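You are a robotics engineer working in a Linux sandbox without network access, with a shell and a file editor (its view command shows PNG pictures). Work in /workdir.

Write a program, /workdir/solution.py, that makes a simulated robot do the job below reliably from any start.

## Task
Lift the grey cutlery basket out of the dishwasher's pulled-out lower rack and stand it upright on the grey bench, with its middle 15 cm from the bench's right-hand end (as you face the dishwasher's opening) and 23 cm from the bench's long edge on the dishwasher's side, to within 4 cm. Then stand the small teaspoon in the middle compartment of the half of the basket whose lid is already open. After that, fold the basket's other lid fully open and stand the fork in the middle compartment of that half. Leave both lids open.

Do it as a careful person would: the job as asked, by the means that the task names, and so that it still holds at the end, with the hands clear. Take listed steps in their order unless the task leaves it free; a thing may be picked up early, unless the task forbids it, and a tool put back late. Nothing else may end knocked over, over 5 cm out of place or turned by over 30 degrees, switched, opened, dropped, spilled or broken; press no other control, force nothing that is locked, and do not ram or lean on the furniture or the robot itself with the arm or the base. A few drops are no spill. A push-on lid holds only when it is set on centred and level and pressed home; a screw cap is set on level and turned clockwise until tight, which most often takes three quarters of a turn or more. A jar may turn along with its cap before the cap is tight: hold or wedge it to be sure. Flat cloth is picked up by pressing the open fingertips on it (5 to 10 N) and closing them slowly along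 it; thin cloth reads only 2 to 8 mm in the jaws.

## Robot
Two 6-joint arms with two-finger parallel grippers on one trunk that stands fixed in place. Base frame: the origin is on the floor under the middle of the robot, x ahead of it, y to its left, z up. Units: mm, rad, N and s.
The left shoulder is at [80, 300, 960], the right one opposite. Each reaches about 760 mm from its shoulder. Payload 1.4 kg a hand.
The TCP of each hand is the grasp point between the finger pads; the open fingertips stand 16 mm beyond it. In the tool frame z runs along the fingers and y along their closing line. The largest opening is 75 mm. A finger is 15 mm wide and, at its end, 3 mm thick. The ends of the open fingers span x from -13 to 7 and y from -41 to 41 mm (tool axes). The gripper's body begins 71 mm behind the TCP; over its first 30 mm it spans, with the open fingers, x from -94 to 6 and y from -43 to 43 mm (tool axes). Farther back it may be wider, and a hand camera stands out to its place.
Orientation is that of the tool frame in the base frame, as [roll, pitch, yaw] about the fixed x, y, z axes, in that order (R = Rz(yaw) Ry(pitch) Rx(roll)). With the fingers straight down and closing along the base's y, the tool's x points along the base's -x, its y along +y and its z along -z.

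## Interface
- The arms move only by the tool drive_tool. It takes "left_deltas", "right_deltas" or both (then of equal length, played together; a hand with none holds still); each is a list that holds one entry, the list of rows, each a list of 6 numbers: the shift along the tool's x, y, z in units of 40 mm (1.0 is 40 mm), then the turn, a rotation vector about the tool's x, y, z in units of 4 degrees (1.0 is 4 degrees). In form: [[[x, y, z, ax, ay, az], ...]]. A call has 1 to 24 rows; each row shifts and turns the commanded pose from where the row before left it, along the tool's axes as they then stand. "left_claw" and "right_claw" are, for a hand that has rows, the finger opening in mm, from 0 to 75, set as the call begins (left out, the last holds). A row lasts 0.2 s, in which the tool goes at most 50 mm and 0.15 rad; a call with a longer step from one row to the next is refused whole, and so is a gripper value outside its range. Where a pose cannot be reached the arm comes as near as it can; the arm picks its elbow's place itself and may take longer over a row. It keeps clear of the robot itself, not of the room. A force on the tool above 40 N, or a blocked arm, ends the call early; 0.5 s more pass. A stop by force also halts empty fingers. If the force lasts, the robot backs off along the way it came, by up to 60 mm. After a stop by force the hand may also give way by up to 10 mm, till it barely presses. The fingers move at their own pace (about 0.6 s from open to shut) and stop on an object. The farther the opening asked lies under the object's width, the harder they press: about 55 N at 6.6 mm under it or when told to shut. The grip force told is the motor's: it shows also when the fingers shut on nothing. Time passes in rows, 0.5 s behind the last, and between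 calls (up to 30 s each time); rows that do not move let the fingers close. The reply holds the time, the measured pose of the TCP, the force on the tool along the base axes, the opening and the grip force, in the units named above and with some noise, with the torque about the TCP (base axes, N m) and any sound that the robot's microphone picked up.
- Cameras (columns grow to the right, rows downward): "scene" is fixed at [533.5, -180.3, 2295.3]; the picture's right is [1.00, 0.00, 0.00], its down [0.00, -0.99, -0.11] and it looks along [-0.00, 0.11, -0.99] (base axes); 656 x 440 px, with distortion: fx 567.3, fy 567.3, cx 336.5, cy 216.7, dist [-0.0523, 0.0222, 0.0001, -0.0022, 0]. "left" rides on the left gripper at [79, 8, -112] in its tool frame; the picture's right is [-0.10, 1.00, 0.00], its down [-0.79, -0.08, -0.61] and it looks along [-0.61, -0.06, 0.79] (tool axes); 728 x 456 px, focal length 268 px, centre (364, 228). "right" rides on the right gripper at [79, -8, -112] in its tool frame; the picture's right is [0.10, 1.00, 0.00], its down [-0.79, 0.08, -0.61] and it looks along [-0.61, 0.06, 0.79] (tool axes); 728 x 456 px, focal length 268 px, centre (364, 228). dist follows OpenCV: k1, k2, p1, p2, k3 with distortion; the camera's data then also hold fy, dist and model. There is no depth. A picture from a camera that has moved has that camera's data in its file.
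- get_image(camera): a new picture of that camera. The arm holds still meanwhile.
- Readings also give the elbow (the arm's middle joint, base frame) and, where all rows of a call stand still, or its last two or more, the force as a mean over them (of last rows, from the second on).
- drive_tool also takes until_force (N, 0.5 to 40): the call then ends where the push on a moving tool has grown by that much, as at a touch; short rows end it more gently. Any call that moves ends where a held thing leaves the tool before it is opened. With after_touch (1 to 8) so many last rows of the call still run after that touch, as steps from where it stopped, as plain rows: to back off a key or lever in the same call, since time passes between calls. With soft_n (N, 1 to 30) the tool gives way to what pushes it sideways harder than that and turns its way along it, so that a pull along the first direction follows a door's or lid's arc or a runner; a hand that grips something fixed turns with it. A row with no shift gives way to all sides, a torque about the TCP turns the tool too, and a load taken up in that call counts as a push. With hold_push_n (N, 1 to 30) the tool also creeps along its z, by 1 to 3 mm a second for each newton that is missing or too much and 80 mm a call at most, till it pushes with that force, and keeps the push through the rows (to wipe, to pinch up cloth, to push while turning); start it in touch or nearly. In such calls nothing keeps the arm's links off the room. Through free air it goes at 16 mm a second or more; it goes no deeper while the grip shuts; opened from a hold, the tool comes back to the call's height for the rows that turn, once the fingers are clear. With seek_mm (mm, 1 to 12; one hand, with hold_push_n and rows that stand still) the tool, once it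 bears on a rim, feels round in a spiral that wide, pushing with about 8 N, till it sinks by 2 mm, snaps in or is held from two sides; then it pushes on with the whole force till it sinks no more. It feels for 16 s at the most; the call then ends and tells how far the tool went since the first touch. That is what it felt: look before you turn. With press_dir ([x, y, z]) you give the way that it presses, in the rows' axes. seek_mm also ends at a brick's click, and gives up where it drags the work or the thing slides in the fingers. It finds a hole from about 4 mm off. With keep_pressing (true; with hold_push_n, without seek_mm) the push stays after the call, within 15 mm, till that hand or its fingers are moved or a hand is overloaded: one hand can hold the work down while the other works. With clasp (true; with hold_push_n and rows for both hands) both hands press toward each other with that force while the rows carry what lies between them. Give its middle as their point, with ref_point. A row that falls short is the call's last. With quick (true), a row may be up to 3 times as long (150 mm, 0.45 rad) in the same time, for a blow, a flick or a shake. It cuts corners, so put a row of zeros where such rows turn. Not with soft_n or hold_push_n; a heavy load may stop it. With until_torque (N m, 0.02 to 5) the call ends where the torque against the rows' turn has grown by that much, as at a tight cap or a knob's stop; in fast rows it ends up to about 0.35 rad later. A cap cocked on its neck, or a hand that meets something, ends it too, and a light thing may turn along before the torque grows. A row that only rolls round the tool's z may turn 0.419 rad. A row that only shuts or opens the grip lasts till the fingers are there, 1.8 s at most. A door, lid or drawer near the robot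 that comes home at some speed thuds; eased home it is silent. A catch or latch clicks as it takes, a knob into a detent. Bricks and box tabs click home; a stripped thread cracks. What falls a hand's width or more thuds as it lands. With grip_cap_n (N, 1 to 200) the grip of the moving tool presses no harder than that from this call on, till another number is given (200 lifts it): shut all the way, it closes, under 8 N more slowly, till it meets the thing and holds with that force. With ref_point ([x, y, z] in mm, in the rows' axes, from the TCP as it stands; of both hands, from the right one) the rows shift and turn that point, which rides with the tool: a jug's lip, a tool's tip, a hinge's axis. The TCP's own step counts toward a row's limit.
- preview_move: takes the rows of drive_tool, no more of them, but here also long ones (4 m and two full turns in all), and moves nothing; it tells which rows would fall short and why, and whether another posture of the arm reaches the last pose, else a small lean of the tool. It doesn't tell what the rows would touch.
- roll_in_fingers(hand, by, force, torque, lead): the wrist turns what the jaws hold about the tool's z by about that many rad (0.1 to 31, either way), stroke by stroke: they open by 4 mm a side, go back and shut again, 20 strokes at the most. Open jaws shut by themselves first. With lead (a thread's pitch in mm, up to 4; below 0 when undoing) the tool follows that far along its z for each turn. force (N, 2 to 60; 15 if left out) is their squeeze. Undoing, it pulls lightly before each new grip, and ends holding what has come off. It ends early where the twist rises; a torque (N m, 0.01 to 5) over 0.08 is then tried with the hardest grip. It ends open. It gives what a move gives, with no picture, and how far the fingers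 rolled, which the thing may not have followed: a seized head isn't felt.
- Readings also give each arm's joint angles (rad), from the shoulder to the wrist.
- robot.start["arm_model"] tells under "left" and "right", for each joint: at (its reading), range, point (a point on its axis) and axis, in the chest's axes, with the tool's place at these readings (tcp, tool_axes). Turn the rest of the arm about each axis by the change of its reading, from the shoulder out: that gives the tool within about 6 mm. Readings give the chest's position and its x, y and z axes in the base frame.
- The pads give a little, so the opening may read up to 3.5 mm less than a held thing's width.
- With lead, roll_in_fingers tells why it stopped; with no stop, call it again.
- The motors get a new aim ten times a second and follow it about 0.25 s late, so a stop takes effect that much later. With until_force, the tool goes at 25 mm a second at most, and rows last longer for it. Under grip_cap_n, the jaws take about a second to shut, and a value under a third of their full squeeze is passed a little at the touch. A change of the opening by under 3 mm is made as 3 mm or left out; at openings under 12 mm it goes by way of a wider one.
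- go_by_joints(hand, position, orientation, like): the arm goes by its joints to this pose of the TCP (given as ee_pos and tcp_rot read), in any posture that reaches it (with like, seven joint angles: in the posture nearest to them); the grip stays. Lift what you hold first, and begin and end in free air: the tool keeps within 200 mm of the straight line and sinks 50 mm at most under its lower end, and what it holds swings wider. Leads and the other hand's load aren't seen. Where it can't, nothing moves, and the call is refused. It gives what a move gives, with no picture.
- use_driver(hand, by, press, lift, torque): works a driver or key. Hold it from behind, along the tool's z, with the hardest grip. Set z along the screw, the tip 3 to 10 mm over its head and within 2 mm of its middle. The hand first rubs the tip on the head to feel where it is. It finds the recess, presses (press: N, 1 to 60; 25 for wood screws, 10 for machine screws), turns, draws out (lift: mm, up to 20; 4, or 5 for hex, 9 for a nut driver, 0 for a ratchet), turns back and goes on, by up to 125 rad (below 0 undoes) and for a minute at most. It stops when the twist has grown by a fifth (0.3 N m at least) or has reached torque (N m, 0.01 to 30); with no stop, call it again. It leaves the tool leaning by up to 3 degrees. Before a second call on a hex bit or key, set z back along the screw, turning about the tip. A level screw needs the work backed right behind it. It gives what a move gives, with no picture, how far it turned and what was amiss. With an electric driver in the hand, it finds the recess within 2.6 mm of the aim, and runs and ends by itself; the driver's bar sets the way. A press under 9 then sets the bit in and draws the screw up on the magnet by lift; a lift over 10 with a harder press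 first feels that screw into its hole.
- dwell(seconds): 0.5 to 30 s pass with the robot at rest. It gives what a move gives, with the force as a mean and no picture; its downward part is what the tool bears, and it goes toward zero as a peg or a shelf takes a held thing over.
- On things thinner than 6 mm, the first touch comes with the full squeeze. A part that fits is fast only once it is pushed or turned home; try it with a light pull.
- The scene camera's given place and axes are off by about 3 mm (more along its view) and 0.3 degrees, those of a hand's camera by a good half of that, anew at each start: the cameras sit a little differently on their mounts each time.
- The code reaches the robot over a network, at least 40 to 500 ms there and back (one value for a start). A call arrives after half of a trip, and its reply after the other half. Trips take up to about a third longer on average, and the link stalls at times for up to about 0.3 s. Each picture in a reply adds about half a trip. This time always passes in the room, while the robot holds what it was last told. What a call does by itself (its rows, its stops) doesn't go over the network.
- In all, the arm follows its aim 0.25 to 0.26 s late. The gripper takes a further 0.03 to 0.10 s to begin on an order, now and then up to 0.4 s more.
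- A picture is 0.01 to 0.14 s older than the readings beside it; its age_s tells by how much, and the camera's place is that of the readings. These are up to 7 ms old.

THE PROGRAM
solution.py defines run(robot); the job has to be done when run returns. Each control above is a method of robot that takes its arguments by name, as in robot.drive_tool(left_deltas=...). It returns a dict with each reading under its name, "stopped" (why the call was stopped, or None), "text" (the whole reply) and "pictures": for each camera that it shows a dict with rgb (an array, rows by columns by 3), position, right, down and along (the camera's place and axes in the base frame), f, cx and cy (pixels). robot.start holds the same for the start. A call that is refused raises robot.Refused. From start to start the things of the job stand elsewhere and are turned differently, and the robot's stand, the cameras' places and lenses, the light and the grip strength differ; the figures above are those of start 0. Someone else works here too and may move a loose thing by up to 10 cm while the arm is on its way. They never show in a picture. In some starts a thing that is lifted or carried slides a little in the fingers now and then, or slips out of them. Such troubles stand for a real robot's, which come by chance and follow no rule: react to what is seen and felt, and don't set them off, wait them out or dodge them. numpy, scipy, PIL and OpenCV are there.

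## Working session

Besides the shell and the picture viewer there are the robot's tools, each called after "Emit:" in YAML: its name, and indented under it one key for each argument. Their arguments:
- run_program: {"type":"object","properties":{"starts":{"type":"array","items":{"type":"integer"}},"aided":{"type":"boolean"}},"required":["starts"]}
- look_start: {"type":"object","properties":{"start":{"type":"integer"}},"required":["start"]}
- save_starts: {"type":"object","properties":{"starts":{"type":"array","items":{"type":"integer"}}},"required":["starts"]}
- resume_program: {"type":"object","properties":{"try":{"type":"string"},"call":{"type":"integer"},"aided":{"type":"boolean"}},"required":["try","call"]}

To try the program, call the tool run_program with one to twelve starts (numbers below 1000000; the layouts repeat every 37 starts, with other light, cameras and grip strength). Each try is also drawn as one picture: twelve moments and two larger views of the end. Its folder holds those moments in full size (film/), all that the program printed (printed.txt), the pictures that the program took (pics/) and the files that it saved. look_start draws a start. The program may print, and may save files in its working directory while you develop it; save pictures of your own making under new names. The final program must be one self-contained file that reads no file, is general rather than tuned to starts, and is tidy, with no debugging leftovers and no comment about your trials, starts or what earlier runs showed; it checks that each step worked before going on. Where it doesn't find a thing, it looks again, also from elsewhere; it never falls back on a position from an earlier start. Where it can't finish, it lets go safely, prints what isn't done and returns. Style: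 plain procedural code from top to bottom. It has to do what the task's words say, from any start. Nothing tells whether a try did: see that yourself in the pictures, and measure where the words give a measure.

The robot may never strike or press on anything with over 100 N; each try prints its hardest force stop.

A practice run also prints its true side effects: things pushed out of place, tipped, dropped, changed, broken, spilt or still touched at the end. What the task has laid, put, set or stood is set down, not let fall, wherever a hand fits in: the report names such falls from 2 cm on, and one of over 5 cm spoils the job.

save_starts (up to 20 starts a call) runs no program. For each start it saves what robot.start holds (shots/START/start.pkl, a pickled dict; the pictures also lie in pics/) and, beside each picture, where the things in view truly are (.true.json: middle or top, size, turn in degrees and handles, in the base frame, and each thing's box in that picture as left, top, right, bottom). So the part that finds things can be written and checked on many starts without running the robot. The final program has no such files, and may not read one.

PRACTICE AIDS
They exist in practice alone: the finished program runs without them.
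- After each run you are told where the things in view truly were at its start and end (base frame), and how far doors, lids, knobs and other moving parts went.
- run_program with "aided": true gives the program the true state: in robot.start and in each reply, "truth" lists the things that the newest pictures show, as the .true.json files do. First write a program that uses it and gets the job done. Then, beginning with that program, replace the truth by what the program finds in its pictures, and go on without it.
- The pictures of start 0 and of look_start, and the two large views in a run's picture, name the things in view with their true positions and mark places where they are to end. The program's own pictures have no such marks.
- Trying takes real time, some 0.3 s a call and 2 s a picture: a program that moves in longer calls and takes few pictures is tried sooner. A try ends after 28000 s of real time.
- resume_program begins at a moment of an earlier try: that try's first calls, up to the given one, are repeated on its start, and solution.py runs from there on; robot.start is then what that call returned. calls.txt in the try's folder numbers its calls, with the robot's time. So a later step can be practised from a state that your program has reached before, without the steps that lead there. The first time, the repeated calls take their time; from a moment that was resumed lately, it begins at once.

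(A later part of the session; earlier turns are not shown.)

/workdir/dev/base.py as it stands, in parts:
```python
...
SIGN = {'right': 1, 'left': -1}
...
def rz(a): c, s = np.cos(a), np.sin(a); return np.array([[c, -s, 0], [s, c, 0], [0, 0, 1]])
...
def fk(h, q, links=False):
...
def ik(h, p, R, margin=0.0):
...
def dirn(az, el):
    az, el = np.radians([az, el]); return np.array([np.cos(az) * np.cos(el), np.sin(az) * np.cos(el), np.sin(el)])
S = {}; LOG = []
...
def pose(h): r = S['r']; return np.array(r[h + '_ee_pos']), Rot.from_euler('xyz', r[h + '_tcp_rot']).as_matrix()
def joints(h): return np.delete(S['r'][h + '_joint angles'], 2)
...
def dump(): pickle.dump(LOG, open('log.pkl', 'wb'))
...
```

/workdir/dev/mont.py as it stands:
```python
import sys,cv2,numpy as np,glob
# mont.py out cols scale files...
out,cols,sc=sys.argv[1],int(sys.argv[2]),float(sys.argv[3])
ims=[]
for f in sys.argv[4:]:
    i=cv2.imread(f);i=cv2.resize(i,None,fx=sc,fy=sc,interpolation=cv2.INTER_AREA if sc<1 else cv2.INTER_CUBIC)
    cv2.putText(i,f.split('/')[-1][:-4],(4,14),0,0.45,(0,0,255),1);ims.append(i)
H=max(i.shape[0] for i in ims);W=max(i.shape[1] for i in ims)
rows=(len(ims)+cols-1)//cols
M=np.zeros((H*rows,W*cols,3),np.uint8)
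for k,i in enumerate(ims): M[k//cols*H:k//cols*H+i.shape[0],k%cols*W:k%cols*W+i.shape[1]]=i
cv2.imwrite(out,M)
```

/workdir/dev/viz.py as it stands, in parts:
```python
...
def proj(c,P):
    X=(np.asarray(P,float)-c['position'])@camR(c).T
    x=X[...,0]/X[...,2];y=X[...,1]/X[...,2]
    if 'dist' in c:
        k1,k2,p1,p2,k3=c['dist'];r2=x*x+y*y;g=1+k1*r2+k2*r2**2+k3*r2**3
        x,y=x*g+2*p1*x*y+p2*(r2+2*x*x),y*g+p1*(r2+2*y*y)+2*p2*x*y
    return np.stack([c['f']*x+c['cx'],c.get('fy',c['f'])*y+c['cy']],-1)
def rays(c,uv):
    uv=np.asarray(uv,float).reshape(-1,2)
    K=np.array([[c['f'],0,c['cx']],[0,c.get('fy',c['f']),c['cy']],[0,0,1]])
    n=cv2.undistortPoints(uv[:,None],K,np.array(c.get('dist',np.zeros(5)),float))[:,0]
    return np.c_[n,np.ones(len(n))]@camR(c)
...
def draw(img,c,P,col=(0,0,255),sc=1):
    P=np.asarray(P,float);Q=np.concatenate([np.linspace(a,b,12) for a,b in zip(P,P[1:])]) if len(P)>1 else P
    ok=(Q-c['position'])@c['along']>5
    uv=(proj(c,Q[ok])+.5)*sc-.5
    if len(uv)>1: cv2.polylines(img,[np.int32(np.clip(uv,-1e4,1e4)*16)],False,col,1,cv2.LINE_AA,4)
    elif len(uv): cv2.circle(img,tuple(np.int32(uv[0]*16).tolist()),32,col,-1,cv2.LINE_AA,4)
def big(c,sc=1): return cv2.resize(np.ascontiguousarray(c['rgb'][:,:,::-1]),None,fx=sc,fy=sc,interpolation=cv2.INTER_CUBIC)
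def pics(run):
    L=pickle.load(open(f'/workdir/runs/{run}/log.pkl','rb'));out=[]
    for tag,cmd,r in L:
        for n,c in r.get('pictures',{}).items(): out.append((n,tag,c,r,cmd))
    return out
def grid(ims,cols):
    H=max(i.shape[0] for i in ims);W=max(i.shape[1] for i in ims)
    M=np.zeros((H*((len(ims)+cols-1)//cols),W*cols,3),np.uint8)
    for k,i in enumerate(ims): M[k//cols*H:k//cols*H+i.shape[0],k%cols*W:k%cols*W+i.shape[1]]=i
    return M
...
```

View /workdir/view/a.png

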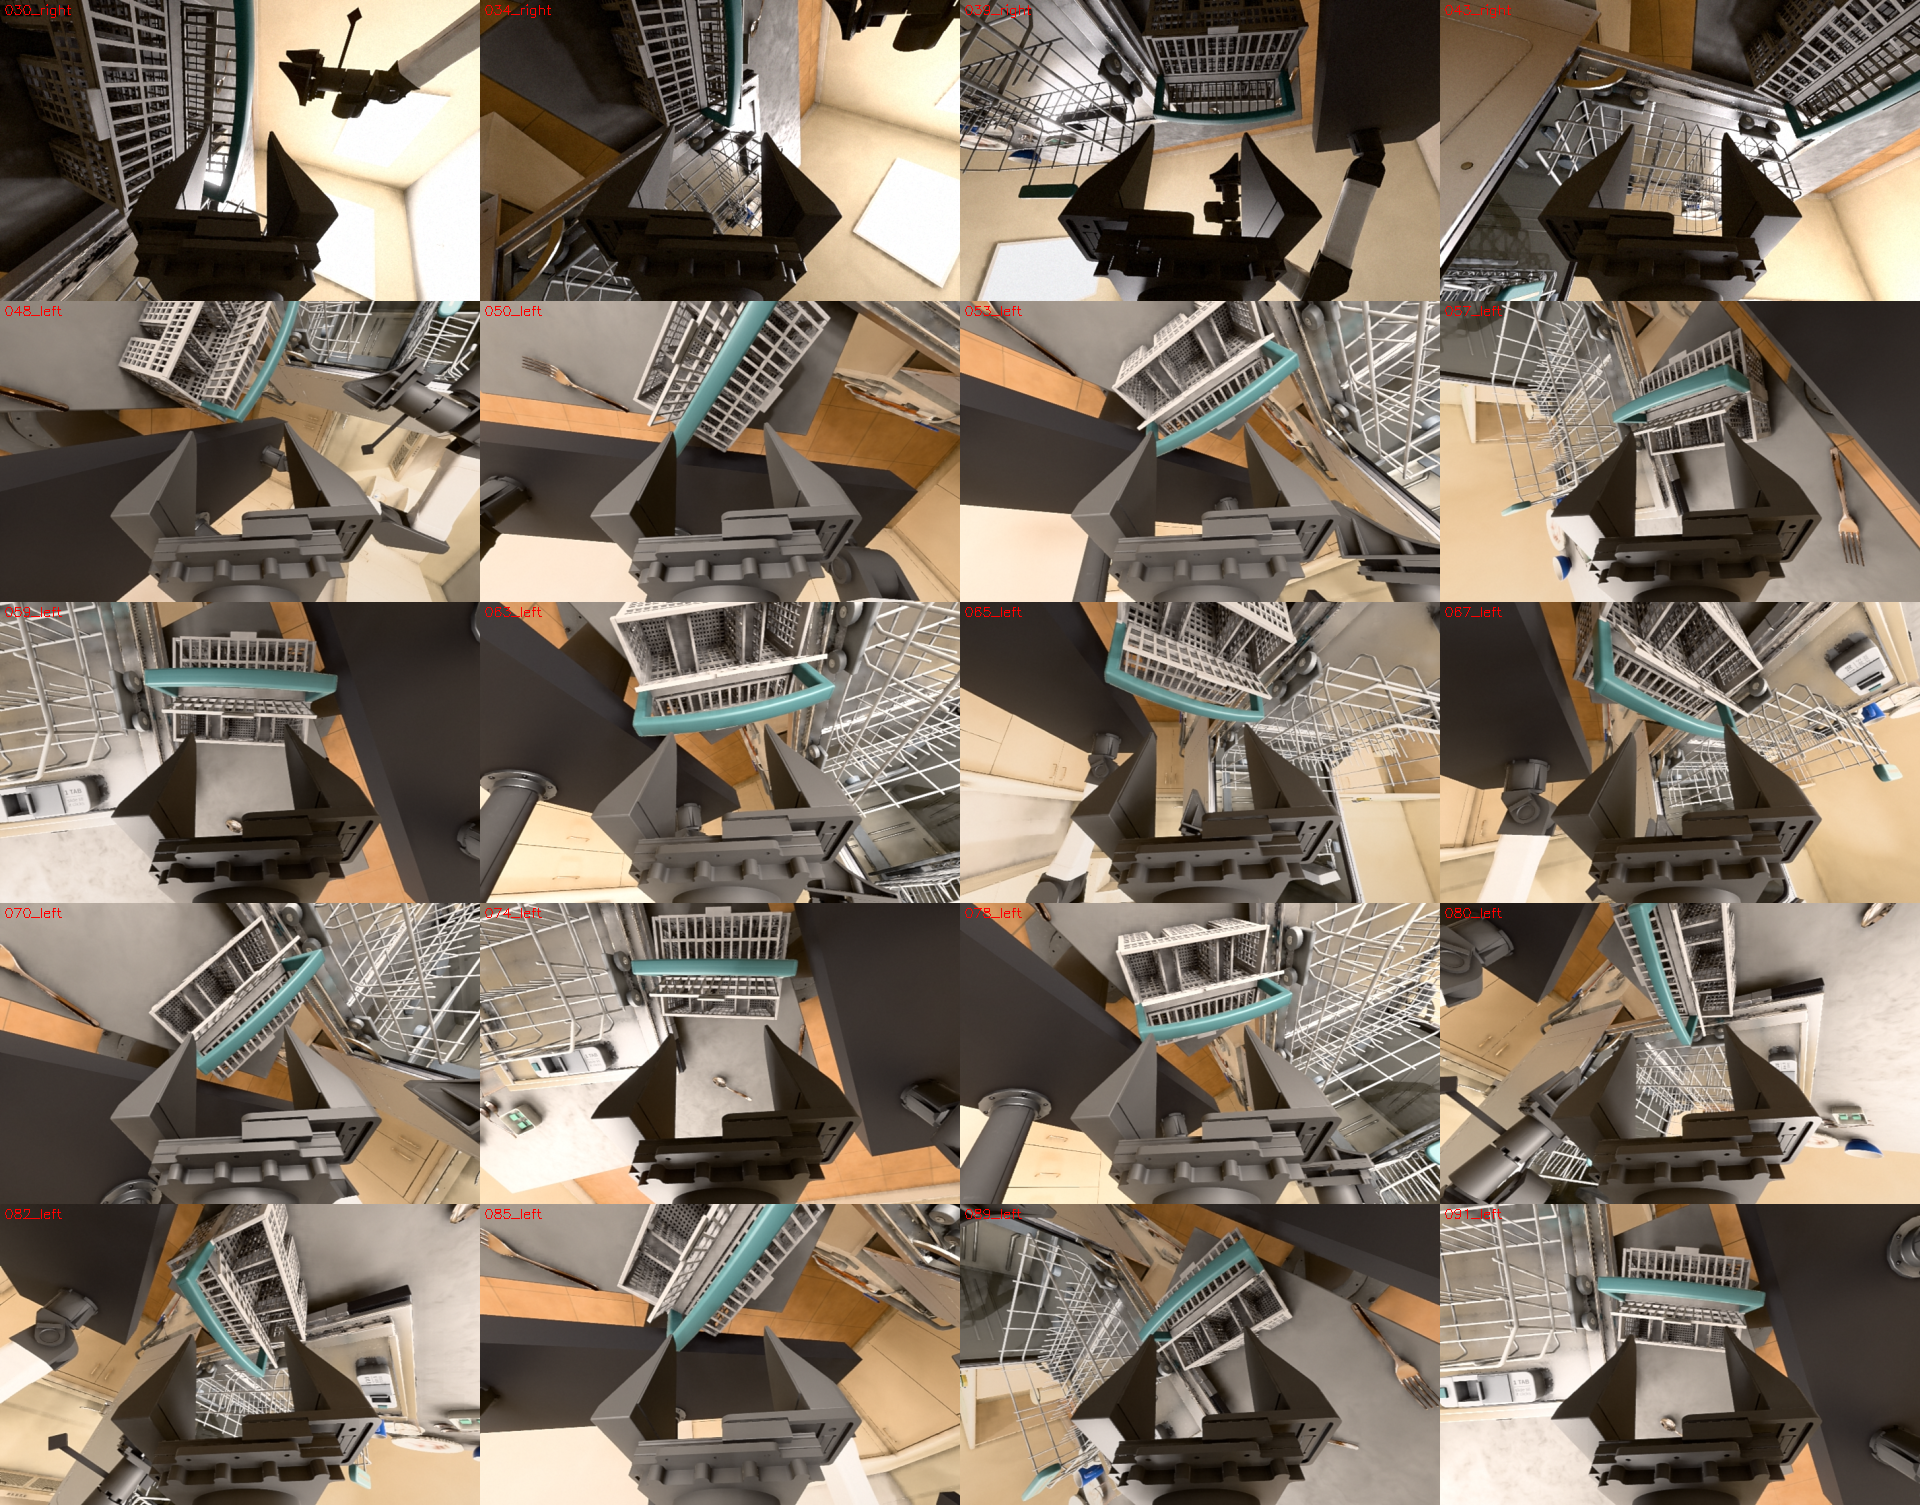

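```bash
cd /workdir; python3 - <<'E'
import cv2,numpy as np
d='runs/007_start0/pics/'
def cr(n,x,y,w=380,h=240,s=2.5):
    im=cv2.resize(cv2.imread(d+n+'.png')[y:y+h,x:x+w],None,fx=s,fy=s,interpolation=cv2.INTER_CUBIC);return im
cv2.imwrite('view/a.png',np.vstack([np.hstack([cr('059_left',180,0),cr('063_left',170,0)]),np.hstack([cr('039_right',200,0),cr('048_left',140,0)])]))
E
python3 dev/mont.py view/b.png 2 1.2 runs/007_start0/pics/{113_left,116_left,119_left,117_right}.png
```

```text
(no output)
```

View /workdir/view/a.png

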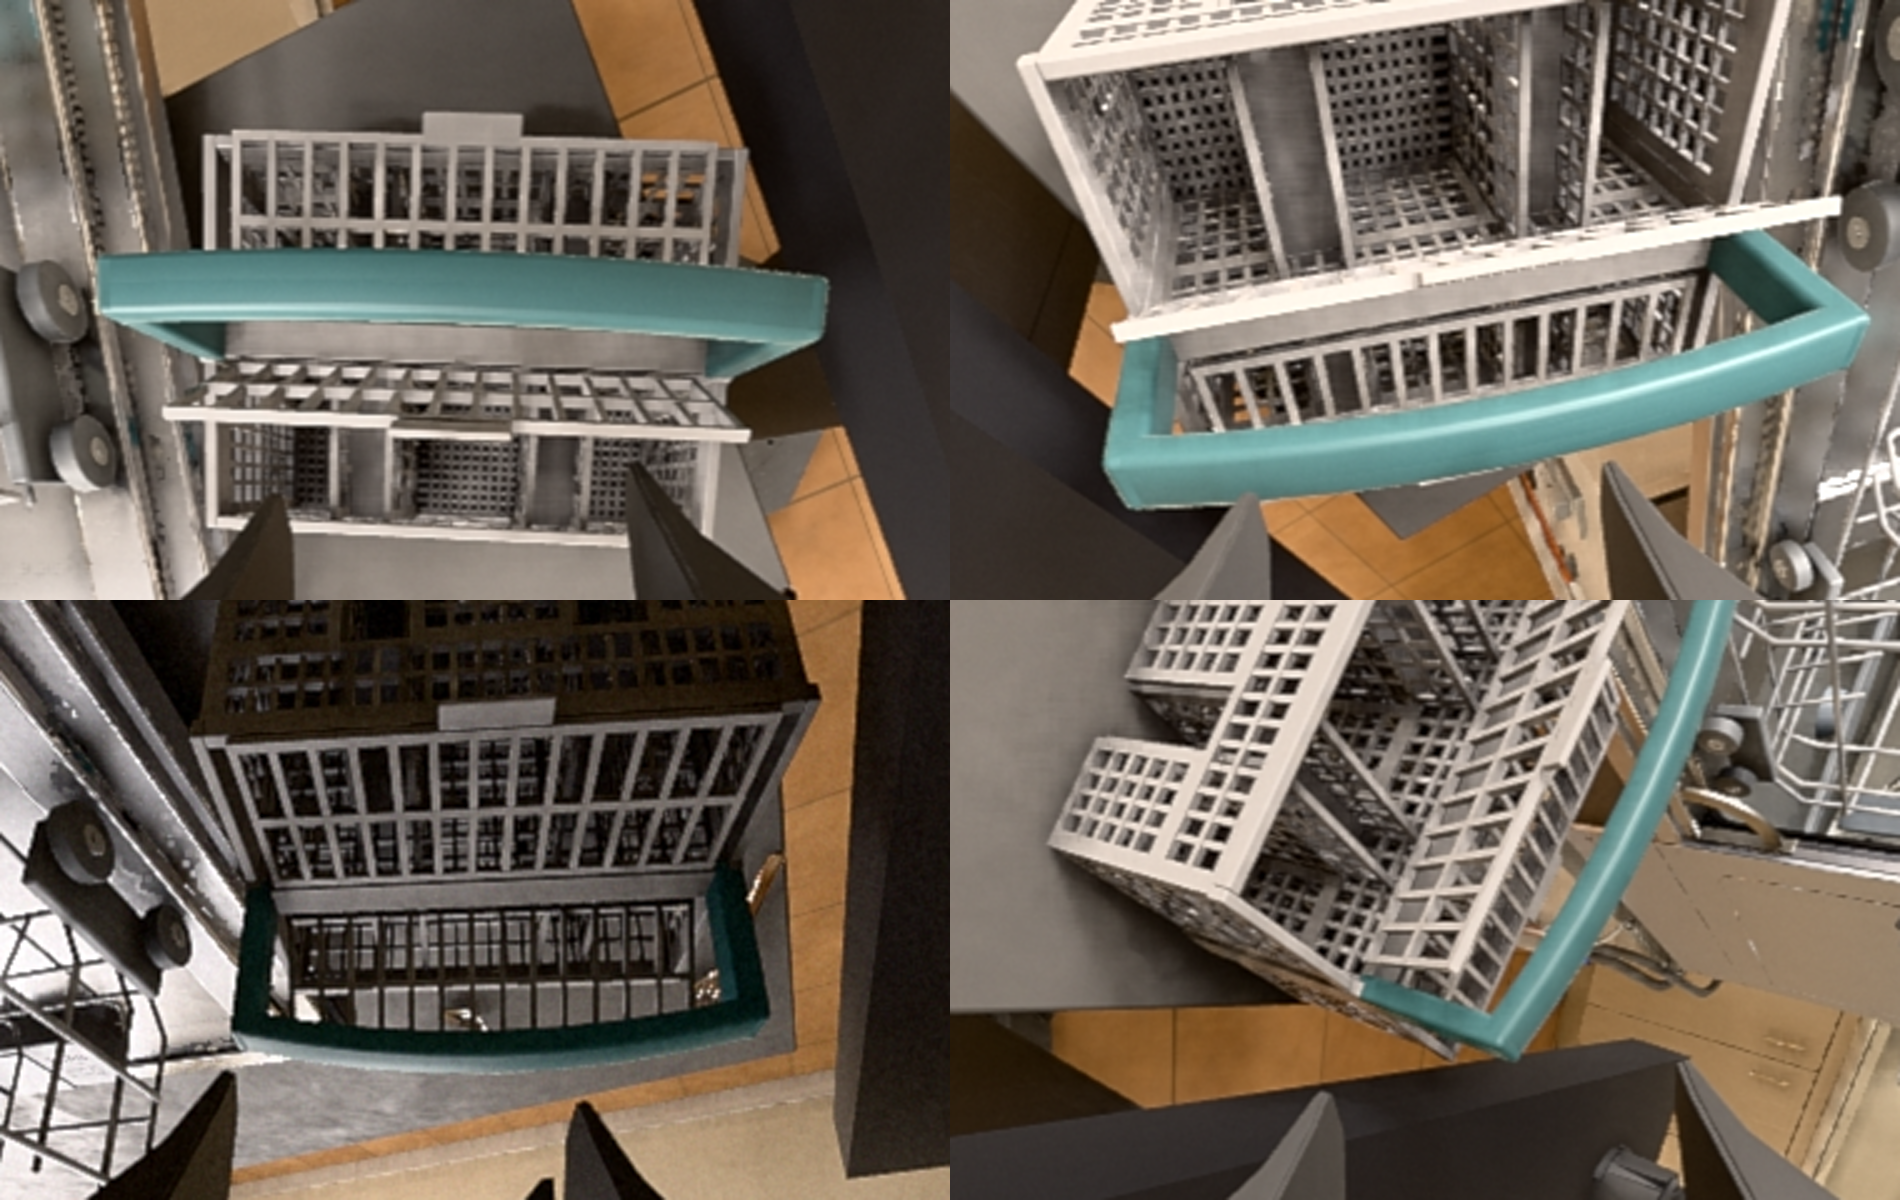

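View /workdir/view/b.png

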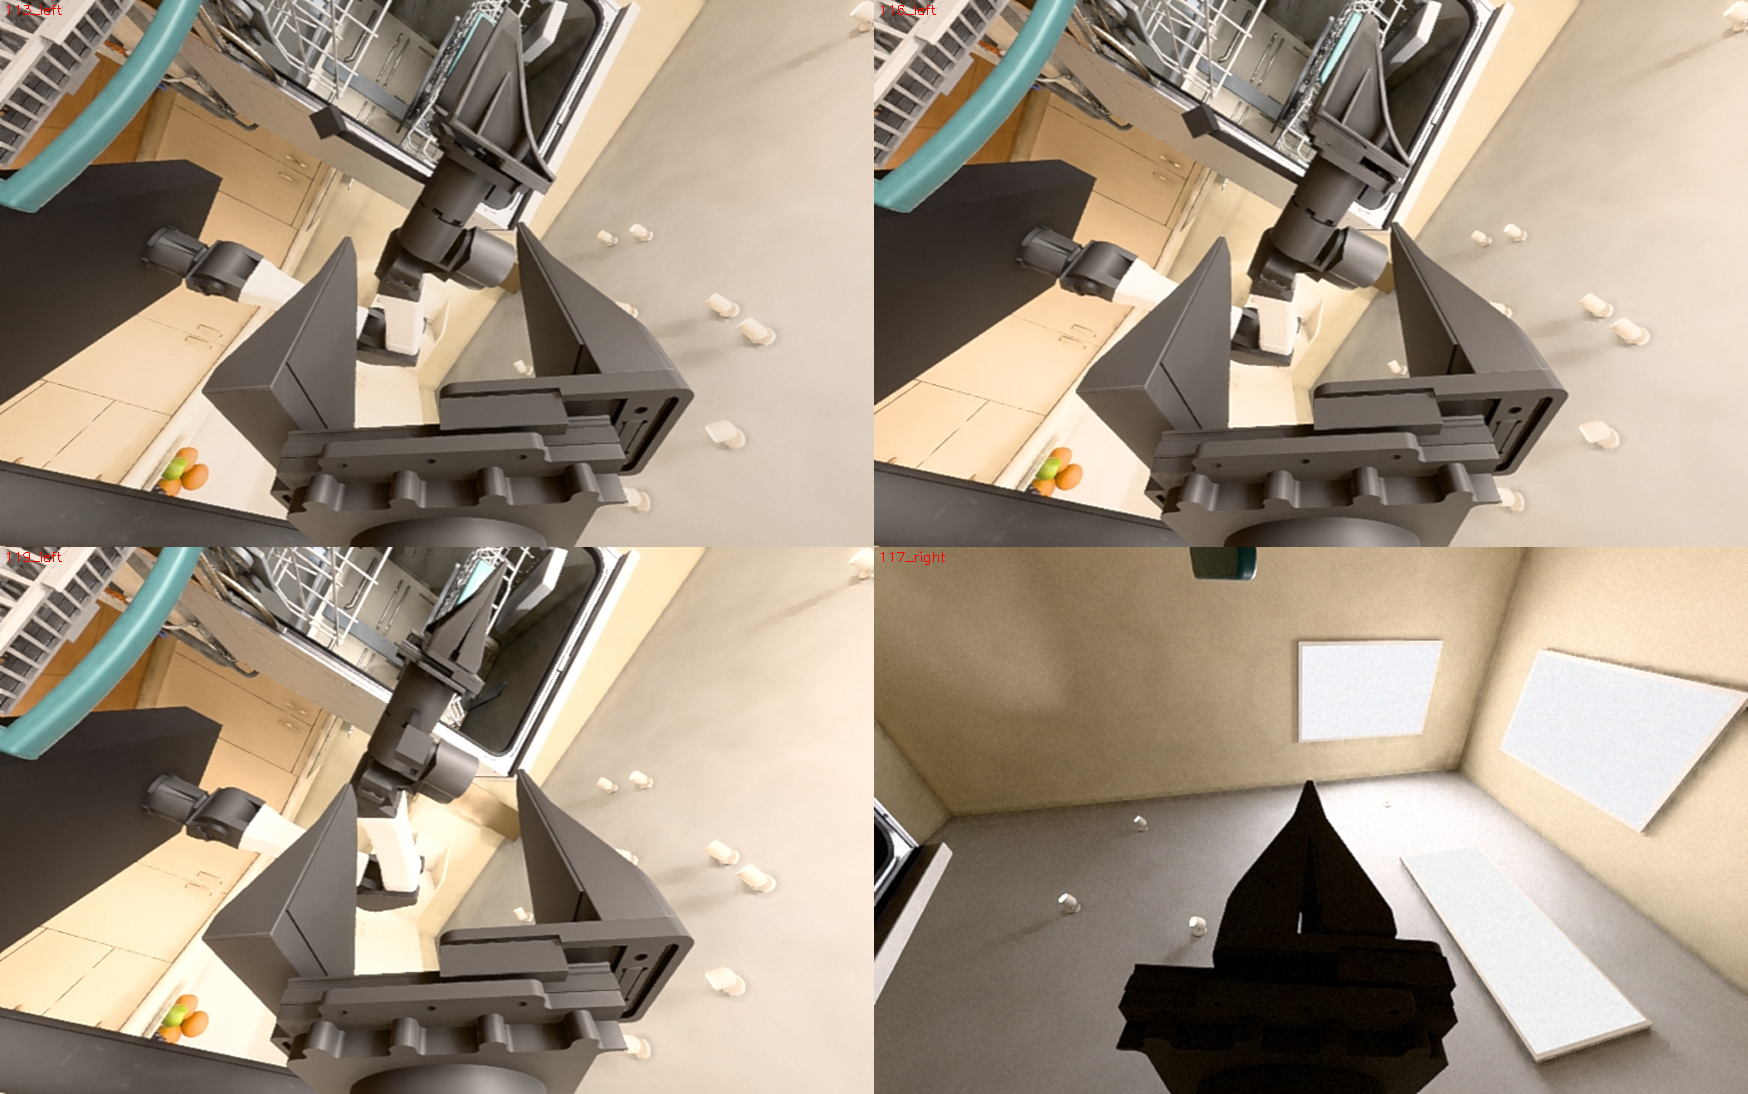

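```bash
cd /workdir; cat > dev/hfit.py <<'E'
from viz import *
from scipy.optimize import least_squares
from scipy.ndimage import map_coordinates
PAR=dict(half=113.5,top=219.,drop=12.,a=11.,b=6.,pa=11.,pb=6.,rho=3.)
def tube(P):
    y=np.linspace(-P['half']+9,P['half']-9,41);zc=P['top']-P['b']-P['drop']*(y/P['half'])**2;sl=-2*P['drop']*y/P['half']**2
    C=[np.c_[0*y,y,zc]];T=[np.c_[0*y,0*y+1,sl]/np.hypot(1,sl)[:,None]];S_=[np.tile([P['a'],P['b']],(41,1))]
    z=np.linspace(134,P['top']-P['drop']-6,12)
    for s in(-1,1): C.append(np.c_[0*z,0*z+s*(P['half']-P['pb']),z]);T.append(np.tile([0,0,1.],(12,1)));S_.append(np.tile([P['pa'],P['pb']],(12,1)))
    return np.vstack(C),np.vstack(T),np.vstack(S_)
def outline(P,eye):
    C,T,Z=tube(P);m=np.cross(T,C-eye);m/=np.linalg.norm(m,axis=1)[:,None];n1=np.array([1.,0,0]);n2=np.cross(T,n1)
    off=np.sign(m@n1)[:,None]*n1*(Z[:,:1]-P['rho'])+np.sign((m*n2).sum(1))[:,None]*n2*(Z[:,1:]-P['rho'])+m*P['rho']
    return np.vstack([C+off,C-off]),np.vstack([m,-m])
def tealness(rgb):
    f=cv2.GaussianBlur(rgb.astype(np.float32),(0,0),.7);return (np.minimum(f[...,1],1.3*f[...,2])-f[...,0])/(f[...,1]+f[...,0]+16)
def moved(c,x):
    R=Rot.from_rotvec(x[3:]).as_matrix();d=dict(c);d['position']=c['position']+x[:3]
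    for k in('right','down','along'): d[k]=R@c[k]
    return d
def samp(im,uv):
    uv=uv.astype(np.float32);return cv2.remap(im,uv[...,0],uv[...,1],cv2.INTER_LINEAR,borderMode=cv2.BORDER_CONSTANT,borderValue=(np.nan,)*4)
def edges(c,teal,B,o,P,reach):
    X,M=outline(P,B.T@(c['position']-o));uv=proj(c,X@B.T+o);n=proj(c,(X+M*.5)@B.T+o)-uv;n/=np.linalg.norm(n,axis=1)[:,None]
    s=np.arange(-reach-3,reach+3.1,.5);pr=samp(teal,uv[:,None]+s[None,:,None]*n[:,None]);pr=np.clip((pr-.04)/.1,0,1)
    k=np.arange(6,len(s)-6);sc=np.stack([pr[:,i-5:i].mean(1)-pr[:,i+1:i+6].mean(1) for i in k],1);sc=np.nan_to_num(sc)
    j=(sc-.3*np.abs(s[k])/reach).argmax(1);ok=sc[np.arange(len(j)),j]>.5;d=s[k][j]
    u=np.arange(-3,3.1,.5);col=samp(c['rgb'].astype(np.float32),uv[:,None]+(d[:,None]+u)[...,None]*n[:,None])
    a,b=col[:,:2].mean(1),col[:,-2:].mean(1);w=((col-b[:,None])*(a-b)[:,None]).sum(2)/(((a-b)**2).sum(1)[:,None]+1e-3)
    d=d+np.clip(w,0,1).sum(1)*.5-3.25;ok&=np.isfinite(d)&(((X@B.T+o)-c['position'])@c['along']>20)
    return uv+np.nan_to_num(d)[:,None]*n,n,ok
def fit(c,B,o,P,x=None,sig=(10,10,10,.06,.06,.06),reaches=(25,15,8,4,3)):
    teal=tealness(c['rgb']);x=np.zeros(6) if x is None else x
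    for reach in reaches:
        cc=moved(c,x);e,n,ok=edges(cc,teal,B,o,P,reach);X=outline(P,B.T@(cc['position']-o))[0]@B.T+o
        f=lambda x:np.r_[((proj(moved(c,x),X[ok])-e[ok])*n[ok]).sum(1)/(reach/4),x/sig]
        r=least_squares(f,x,loss='cauchy',x_scale=sig);x=r.x
    res=f(x)[:-6]*reach/4
    return x,e,n,ok,res
E
cat > dev/a1.py <<'E'
from hfit import *
B=rz(np.radians(-116));o=np.array([318,-52,710.])
V=[p for p in pics('007_start0') if p[0]!='scene'][3:28]
P=dict(PAR);xs=[None]*len(V)
keys=['top','drop','a','b','pa','pb','rho']
for it in range(3):
    F=[fit(v[2],B,o,P,x,reaches=(25,15,8,4,3) if x is None else (4,3)) for v,x in zip(V,xs)];xs=[f[0] for f in F]
    def g(y):
        Q=dict(P);Q.update(zip(keys,y));out=[]
        for v,(x,e,n,ok,_),k in zip(V,F,range(99)):
            x=y[len(keys)+6*k:len(keys)+6*k+6];cc=moved(v[2],x);X=outline(Q,B.T@(moved(v[2],F[k][0])['position']-o))[0]@B.T+o
            out+=[((proj(cc,X[ok])-e[ok])*n[ok]).sum(1)/.5,x/[10,10,10,.06,.06,.06]]
        return np.concatenate(out+[[(Q['top']-219)*5]])
    r=least_squares(g,np.r_[[P[k] for k in keys],np.ravel(xs)],loss='cauchy',x_scale='jac',max_nfev=8)
    P.update(zip(keys,r.x));xs=list(r.x[len(keys):].reshape(-1,6));print({k:round(float(v),1) for k,v in P.items()})
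ims=[];out=[]
for v,x in zip(V,xs):
    n_,tag,c,r,cmd=v;x,e,n,ok,res=fit(c,B,o,P,x,reaches=(3,));cc=moved(c,x);out.append((n_,cc,r))
    S['r']=r;p,R=pose(n_);D=Rot.from_rotvec(x[3:]).as_matrix();pt=cc['position']+D@(p-c['position']);q=joints(n_);qt=ik(n_,pt,D@R,-.3)
    print(n_[0],ok.sum(),round(np.median(np.abs(res)),2),'q',np.degrees(q).round(),'dq',np.degrees(qt-q),'dTCP',pt-p,'rot',np.degrees(R.T@x[3:]))
    im=big(c);
    for uv in proj(cc,outline(P,B.T@(cc['position']-o))[0]@B.T+o): cv2.circle(im,tuple(np.int32(np.clip(uv,-999,999)).tolist()),1,(0,0,255),-1)
    ims.append(im[:280,130:600])
cv2.imwrite('view/a.png',grid(ims[:12],4));pickle.dump(out,open('dev/cams007.pkl','wb'))
E
cd dev; time (cd ..; PYTHONPATH=dev python3 dev/a1.py)
```

```text
Traceback (most recent call last):
  File "/workdir/dev/a1.py", line 1, in <module>
    from hfit import *
  File "/workdir/dev/hfit.py", line 1, in <module>
    from viz import *
  File "/workdir/dev/viz.py", line 2, in <module>
    from base import *
  File "/workdir/dev/base.py", line 2, in <module>
    import numpy as np, cv2
ModuleNotFoundError: No module named 'cv2'

real	0m0.192s
user	0m0.235s
sys	0m0.045s
```

```bash
cd /workdir; echo $PYTHONPATH; time python3 dev/a1.py
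```

```text
{'half': 113.5, 'top': 219.0, 'drop': 12.8, 'a': 10.8, 'b': 5.8, 'pa': 11.0, 'pb': 5.6, 'rho': 2.9}
{'half': 113.5, 'top': 219.0, 'drop': 13.3, 'a': 10.8, 'b': 5.7, 'pa': 11.4, 'pb': 5.3, 'rho': 3.2}
{'half': 113.5, 'top': 219.1, 'drop': 13.7, 'a': 10.5, 'b': 5.4, 'pa': 10.7, 'pb': 5.3, 'rho': 2.6}
r 57 0.25 q [  1. -22. 126.  48.  53.  41.] dq [ -40.3   74.8  -12.9   46.8  -36.7 -100.6] dTCP [  11.5 -132.7 -127.6] rot [-40.5  14.9  17.8]
r 100 0.32 q [ 21. -20. 115.  56.  69. -34.] dq [-7.6 -1.   3.3  0.5 -5.9 -2. ] dTCP [ -3.4 -20.  -11.4] rot [-1.9 -1.6  5.3]
r 87 0.72 q [  0. -15. 108.  67.  90.  -0.] dq [-57.9 -23.2  24.5   8.9 -31.  -40.1] dTCP [-129.7  -62.   -46.2] rot [-10.3  -9.6  16.5]
l 101 0.24 q [  43.  -52.  152.   30.   68. -100.] dq [ 0.7 -1.8 -1.4  3.   0.  -1.6] dTCP [-5.9  1.6  9.1] rot [-0.1 -0.4  2.1]
l 71 0.25 q [ 68.  29.  70.  80.  99. -97.] dq [ 5.  -0.3 -0.8  4.   4.6  5. ] dTCP [-24.9   2.6  10.9] rot [2.2 4.4 0.4]
l 96 0.26 q [ 52.  19.  75.  75.  85. -88.] dq [-1.3 -2.7  3.4 -2.3 -3.2 -2.2] dTCP [-2.8  1.9  1.1] rot [-1.8 -3.   1.2]
l 96 0.39 q [ 28. -14. 131.  32.  57.  88.] dq [-1.6 -3.  -0.5  3.5 -2.4 -3.3] dTCP [-8.5  8.5 14.7] rot [0.9 1.5 2.2]
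l 93 0.42 q [ 29.  19.  89.  67.  62. 103.] dq [-2.2 -3.9  0.7  1.8 -2.9 -3.5] dTCP [-5.1 12.2 26.1] rot [1.7 3.1 2.2]
l 106 0.35 q [ 57.  18.  83.  63.  87. -57.] dq [-1.8  0.4 -1.3  1.4 -3.8 -3.5] dTCP [3.4 0.3 2.2] rot [ 2.  -2.7  1.7]
l 109 0.23 q [ 40.  10.  89.  58.  66. -39.] dq [-1.4  0.1 -0.4  0.5 -3.2 -2.9] dTCP [2.3 0.4 3.1] rot [ 1.9 -1.9  1.6]
l 104 0.33 q [ 57.   1. 107.  40.  94. -12.] dq [-1.9 -1.7  2.5 -2.3 -4.  -1.9] dTCP [ 0.6  2.6 -1.2] rot [ 2.5 -2.1  0.2]
l 97 0.34 q [ 72.   1. 109.  48. 114. -76.] dq [-2.3 -2.5  0.8 -0.1 -4.7 -3.4] dTCP [2.2 4.4 3.5] rot [ 0.  -3.9  0.7]
l 100 0.4 q [ 36.  12.  80.  78.  77. 108.] dq [  7.9 -18.3  16.2 -10.8   8.6   3.8] dTCP [-46.8   6.4  23.1] rot [13.2 -2.1  5.5]
l 111 0.17 q [ 60.   7.  91.  63.  96. -55.] dq [-1.9 -1.2  0.7 -0.3 -3.8 -3. ] dTCP [1.5 2.1 1.2] rot [ 1.2 -3.   1.2]
l 99 0.25 q [41. 16. 72. 75. 77. 10.] dq [-3.  -0.7  0.4  0.7 -5.  -4.2] dTCP [2.3 8.7 5.5] rot [4.1 0.  1.2]
l 108 0.38 q [40.  6. 98. 59. 74. -1.] dq [-2.1 -2.   4.  -3.6 -4.5 -1.9] dTCP [-0.5  2.  -3.2] rot [ 3.7 -2.3  0.5]
l 67 0.25 q [  59.   20.   79.   73.   83. -101.] dq [-0.2 -0.9 -1.5  2.  -0.6 -1.5] dTCP [-1.6  1.6 11.7] rot [-0.5 -0.5  1.3]
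l 114 0.34 q [20. 15. 94. 68. 48. 53.] dq [-2.9 -0.2  1.9 -0.1 -5.1 -5. ] dTCP [ 0.6 10.   3.6] rot [3.7 3.3 1.7]
l 85 0.35 q [ 29.  16.  88.  69.  61. 108.] dq [ -3.3 -11.5  10.1  -4.2  -4.1  -3.1] dTCP [-22.   24.3  28.4] rot [5.2 5.2 3.1]
l 107 0.3 q [  54.    8.   93.   62.   84. -102.] dq [-0.6 -1.4  1.6 -1.  -2.2 -1.6] dTCP [-3.1 -0.4  1.2] rot [-1.5 -1.9  1.2]
l 107 0.32 q [ 64. -21. 129.  29.  96. -40.] dq [-2.4 -1.7  1.5 -1.  -4.6 -2.3] dTCP [ 0.4  2.5 -0.3] rot [ 1.4 -2.8  0.5]
l 101 0.38 q [ 64.  15.  86.  65.  99. -70.] dq [-2.1 -1.9  0.9 -0.5 -4.7 -3.3] dTCP [1.1 2.2 3.1] rot [ 0.2 -4.3  1.2]
l 67 0.45 q [39.  5. 92. 65. 83. 81.] dq [ 6.3 -7.4  3.4 -7.8 10.1  1.8] dTCP [ -2.1 -13.9  30.6] rot [10.6 -8.9  4.4]
l 95 0.23 q [ 22.   9. 102.  52.  55.  40.] dq [-2.5 -0.1  1.2 -0.3 -4.6 -3.7] dTCP [0.5 7.3 2.3] rot [3.6 1.8 1.3]
l 85 0.42 q [ 31. -20. 125.  45.  72. 110.] dq [-3.7 -0.4 -5.5  7.7 -4.3 -4.9] dTCP [-4.3 10.5 26.7] rot [-1.3  2.2  1.1]
real	0m16.454s
user	0m17.353s
sys	0m0.350s
```

View /workdir/view/a.png

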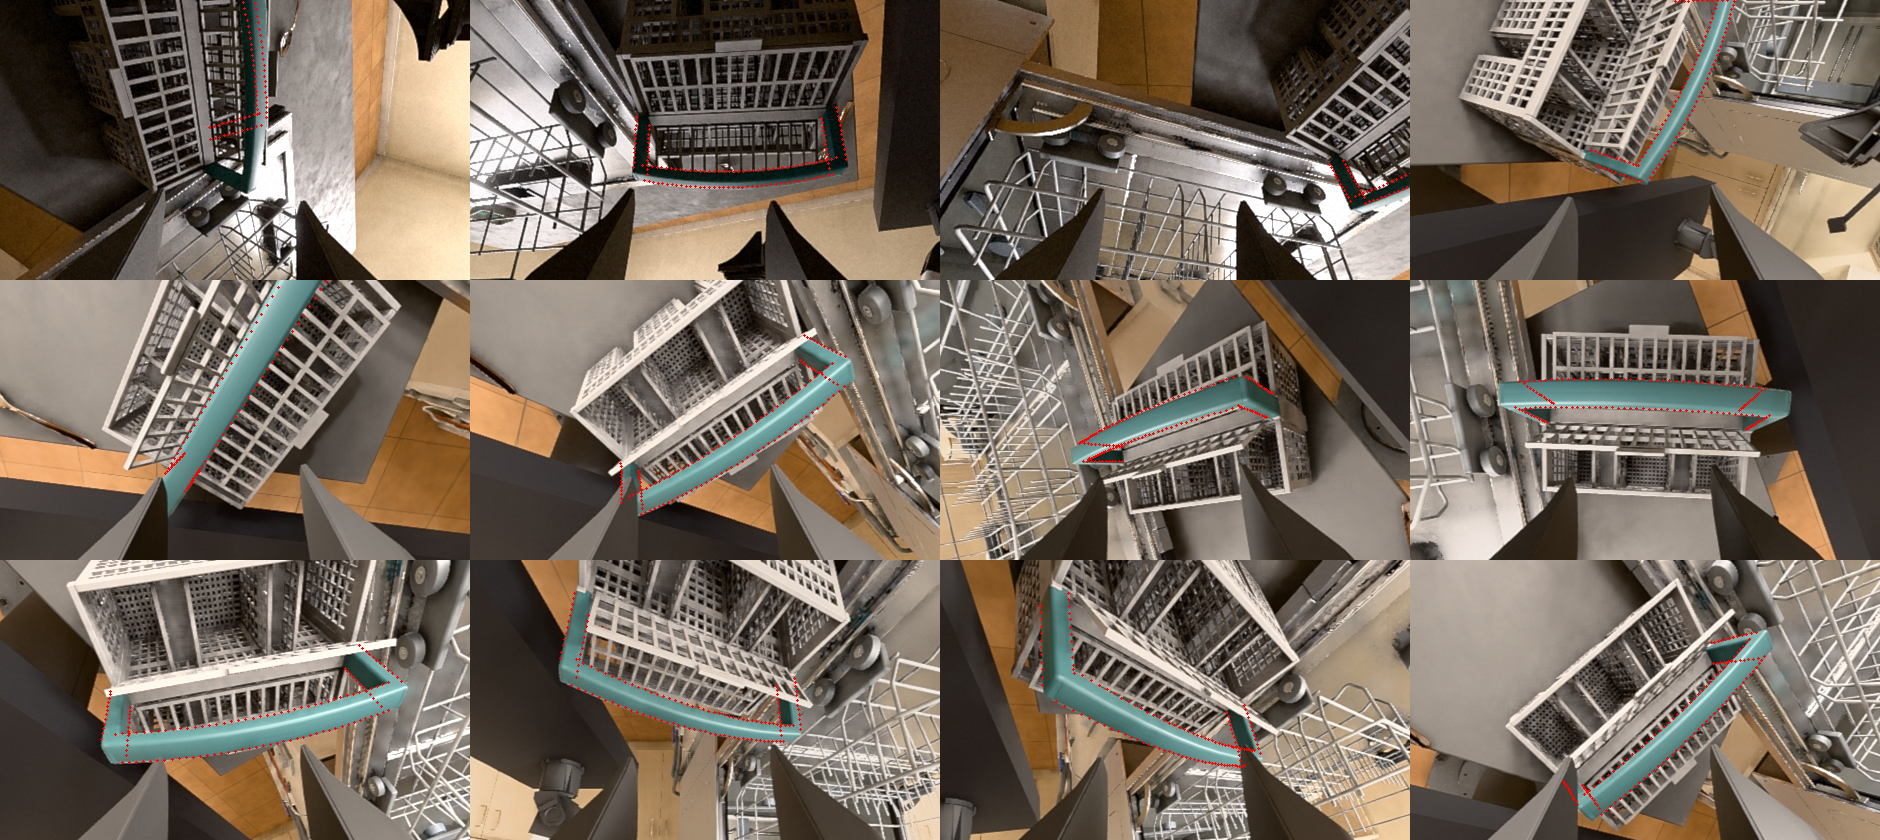

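```bash
cd /workdir; cat > dev/vp.py <<'E'
from hfit import *
def segs(c,minlen=18):
    g=cv2.cvtColor(c['rgb'],cv2.COLOR_RGB2GRAY);g=(255*(g/255.)**.7).astype(np.uint8)
    L=cv2.createLineSegmentDetector().detect(g)[0][:,0];ln=np.hypot(L[:,0]-L[:,2],L[:,1]-L[:,3])
    mid=(L[:,:2]+L[:,2:])/2;k=(ln>minlen)&~((mid[:,1]>180+np.abs(mid[:,0]-350)*.3)&(np.abs(mid[:,0]-370)<230));L,ln=L[k],ln[k]
    n=np.cross(rays(c,L[:,:2]),rays(c,L[:,2:]));m=rays(c,(L[:,:2]+L[:,2:])/2)
    return n/np.linalg.norm(n,axis=1)[:,None],m/np.linalg.norm(m,axis=1)[:,None],ln
def vprot(c,yaws):
    n,m,ln=segs(c);D=np.array([dirn(y+k,0) for y in yaws for k in(0,90)]+[[0,0,1.]])
    def res(v):
        d=D@Rot.from_rotvec(v).as_matrix();e=(n@d.T)/np.maximum(np.sqrt(1-(m@d.T)**2),.1);return e[np.arange(len(e)),np.abs(e).argmin(1)]
    G=np.radians(np.mgrid[-8:8.1:1,-8:8.1:1,-8:8.1:1].reshape(3,-1).T)
    sc=[(ln*np.exp(-(res(v)/.015)**2)).sum() for v in G];v=G[np.argmax(sc)]
    r=least_squares(lambda v:res(v)*np.sqrt(ln)/.04,v,loss='cauchy');return r.x,np.degrees(np.sqrt(np.diag(np.linalg.inv(r.jac.T@r.jac))))
if __name__=='__main__':
    out=[]
    for n_,tag,c,r,cmd in [p for p in pics('007_start0') if p[0]!='scene']:
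        v,sd=vprot(c,[0,-15,64]);S['r']=r;p,R=pose(n_);q=joints(n_)
        s=SIGN[n_];*_,Bm=fk(n_,q,True);ax=np.array([Bm[:,1],-s*Bm[:,2],s*R[:,2]]).T
        print(n_[0],'q',np.degrees(q).round(),'rot',np.degrees(v),'wrist',np.degrees(np.linalg.solve(ax,v)),'sd',sd.round(2).tolist());out.append((n_,c,r,v))
    pickle.dump(out,open('dev/vp007.pkl','wb'))
E
time python3 dev/vp.py
```

```text
r q [  0.   8. 118.  54.  90.  -1.] rot [-1.5  1.5 -4.6] wrist [1.5 1.5 4.6] sd [0.14, 0.11, 0.08]
l q [ 0. 27. 93. 60. 90. -0.] rot [-2.3 -0.7 -1. ] wrist [-0.7 -2.3 -1. ] sd [0.14, 0.08, 0.08]
r q [ 10.  -2. 143.  -1.  32.  44.] rot [-1.   6.1 -3. ] wrist [2.4 1.9 4.5] sd [0.11, 0.12, 0.07]
r q [  1. -22. 126.  48.  53.  41.] rot [ 0.1  4.8 -3.9] wrist [2.  1.6 4.5] sd [0.16, 0.11, 0.09]
r q [ 21. -20. 115.  56.  69. -34.] rot [-0.7  3.5 -4.6] wrist [1.8 1.7 4.7] sd [0.08, 0.09, 0.07]
r q [  0. -15. 108.  67.  90.  -0.] rot [ 0.1  1.5 -4.8] wrist [1.5 1.5 4.6] sd [0.08, 0.06, 0.07]
l q [  43.  -52.  152.   30.   68. -100.] rot [-0.5 -0.8 -2.2] wrist [-0.3 -1.6 -1.6] sd [0.08, 0.06, 0.04]
l q [ 68.  29.  70.  80.  99. -97.] rot [-0.3  2.1 -1.2] wrist [ 0.3 -2.1 -1.2] sd [0.13, 0.1, 0.06]
l q [ 52.  19.  75.  75.  85. -88.] rot [-1.   1.3 -1.6] wrist [ 0.1 -1.9 -1.3] sd [0.07, 0.08, 0.07]
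l q [ 28. -14. 131.  32.  57.  88.] rot [-1.3 -0.7 -2. ] wrist [-0.4 -1.8 -1.5] sd [0.08, 0.08, 0.07]
l q [ 29.  19.  89.  67.  62. 103.] rot [-2.1  0.1 -1. ] wrist [-0.5 -2.  -0.9] sd [0.1, 0.16, 0.05]
l q [ 57.  18.  83.  63.  87. -57.] rot [-1.   1.4 -1.9] wrist [ 0.  -2.1 -1.3] sd [0.05, 0.07, 0.08]
l q [ 40.  10.  89.  58.  66. -39.] rot [-1.5 -0.1 -1.9] wrist [-0.5 -1.7 -1.5] sd [0.08, 0.12, 0.11]
l q [ 57.   1. 107.  40.  94. -12.] rot [-0.3  0.5 -2.2] wrist [-0.1 -1.7 -1.6] sd [0.1, 0.07, 0.05]
l q [ 72.   1. 109.  48. 114. -76.] rot [ 0.2  1.6 -1.9] wrist [ 0.2 -2.  -1.3] sd [0.12, 0.07, 0.09]
l q [ 36.  12.  80.  78.  77. 108.] rot [-1.4  0.4 -1.6] wrist [-0.2 -1.7 -1.4] sd [0.1, 0.11, 0.05]
l q [ 60.   7.  91.  63.  96. -55.] rot [-0.6  1.3 -1.8] wrist [ 0.  -1.9 -1.2] sd [0.05, 0.07, 0.07]
l q [41. 16. 72. 75. 77. 10.] rot [-1.4  0.3 -2. ] wrist [-0.3 -1.8 -1.5] sd [0.04, 0.08, 0.08]
l q [40.  6. 98. 59. 74. -1.] rot [-1.4  0.1 -1.7] wrist [-0.4 -1.6 -1.3] sd [0.07, 0.07, 0.05]
l q [  59.   20.   79.   73.   83. -101.] rot [-1.1  1.5 -1.4] wrist [-0.  -2.  -1.2] sd [0.1, 0.09, 0.06]
l q [20. 15. 94. 68. 48. 53.] rot [-2.2 -0.8 -0.9] wrist [-0.8 -1.9 -1.1] sd [0.09, 0.07, 0.07]
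l q [ 29.  16.  88.  69.  61. 108.] rot [-1.9 -0.3 -1.1] wrist [-0.7 -1.7 -1. ] sd [0.11, 0.15, 0.05]
l q [  54.    8.   93.   62.   84. -102.] rot [-0.9  1.3 -1.8] wrist [ 0.1 -2.  -1.3] sd [0.11, 0.08, 0.08]
l q [ 64. -21. 129.  29.  96. -40.] rot [ 0.1  0.1 -2.4] wrist [ 0.  -1.7 -1.7] sd [0.07, 0.05, 0.08]
l q [ 64.  15.  86.  65.  99. -70.] rot [-0.6  1.7 -2. ] wrist [ 0.  -2.2 -1.5] sd [0.08, 0.07, 0.06]
l q [39.  5. 92. 65. 83. 81.] rot [-1.   0.4 -1.9] wrist [-0.2 -1.6 -1.5] sd [0.09, 0.09, 0.05]
l q [ 22.   9. 102.  52.  55.  40.] rot [-1.7 -0.7 -1.6] wrist [-0.5 -1.7 -1.4] sd [0.09, 0.06, 0.08]
l q [ 31. -20. 125.  45.  72. 110.] rot [-1.1 -0.2 -1.9] wrist [-0.3 -1.7 -1.3] sd [0.1, 0.1, 0.06]
l q [ 15. -33. 141. -15.  36. -53.] rot [ 0.3 -1.7 -2. ] wrist [-0.5 -1.9 -1.4] sd [0.1, 0.07, 0.07]
l q [ 15. -33. 141. -15.  36. -53.] rot [ 0.3 -1.8 -2. ] wrist [-0.5 -1.9 -1.5] sd [0.09, 0.07, 0.08]
r q [ 38.  -5. 121. -27. 114.   0.] rot [ 3.   2.7 -1. ] wrist [2.  1.1 4.4] sd [0.14, 0.12, 0.17]
l q [ 15. -33. 141. -15.  36. -53.] rot [ 0.3 -1.9 -2. ] wrist [-0.5 -2.  -1.5] sd [0.08, 0.07, 0.09]
real	0m6.541s
user	0m6.527s
sys	0m0.212s
```

```bash
cd /workdir; cat > dev/a2.py <<'E'
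from vp import *
D=pickle.load(open('dev/vp007.pkl','rb'))
def corr(h,c,r,dq):
    S['r']=r;q=joints(h);p0,Ra=fk(h,q);p1,Rb=fk(h,q+dq);M=Rb@Ra.T
    return moved(c,np.r_[p1+M@(c['position']-p0)-c['position'],Rot.from_matrix(M).as_rotvec()]),Rot.from_matrix(M).as_rotvec()
OFF={}
for h in SIGN:
    d=[x for x in D if x[0]==h]
    f=lambda y:np.concatenate([corr(h,c,r,np.array([y[0],0,0,y[1],y[2],y[3]]))[1]-v for _,c,r,v in d])
    r=least_squares(f,np.zeros(4));OFF[h]=np.array([r.x[0],0,0,*r.x[1:]]);print(h,np.degrees(r.x).round(2).tolist(),np.degrees(r.fun.reshape(-1,3).std(0)).round(2).tolist())
B=rz(np.radians(-116));o=np.array([318,-52,710.])
CAM=[corr(h,c,r,OFF[h])[0] for h,c,r,v in D]
pickle.dump((CAM,D,OFF),open('dev/cams007.pkl','wb'))
ims=[]
for k in (4,10,11,12,13,17):
    c=CAM[k];im=big(c,2)
    for uv in proj(c,outline(PAR,B.T@(c['position']-o))[0]@B.T+o): cv2.circle(im,tuple(np.int32(np.clip(uv*2+.5,-1999,1999)).tolist()),1,(0,0,255),-1)
    draw(im,c,np.array([[76,-110,125],[76,110,125],[-76,110,125],[-76,-110,125],[76,-110,125]])@B.T+o,(0,255,0),2)
    ims.append(im[:480,300:1150])
cv2.imwrite('view/a.png',grid(ims,2))
E
python3 dev/a2.py
```

```text
right [0.19, 1.88, 1.57, 4.76] [0.21, 0.2, 0.19]
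left [-0.46, -0.1, -2.05, -1.81] [0.15, 0.21, 0.19]
```

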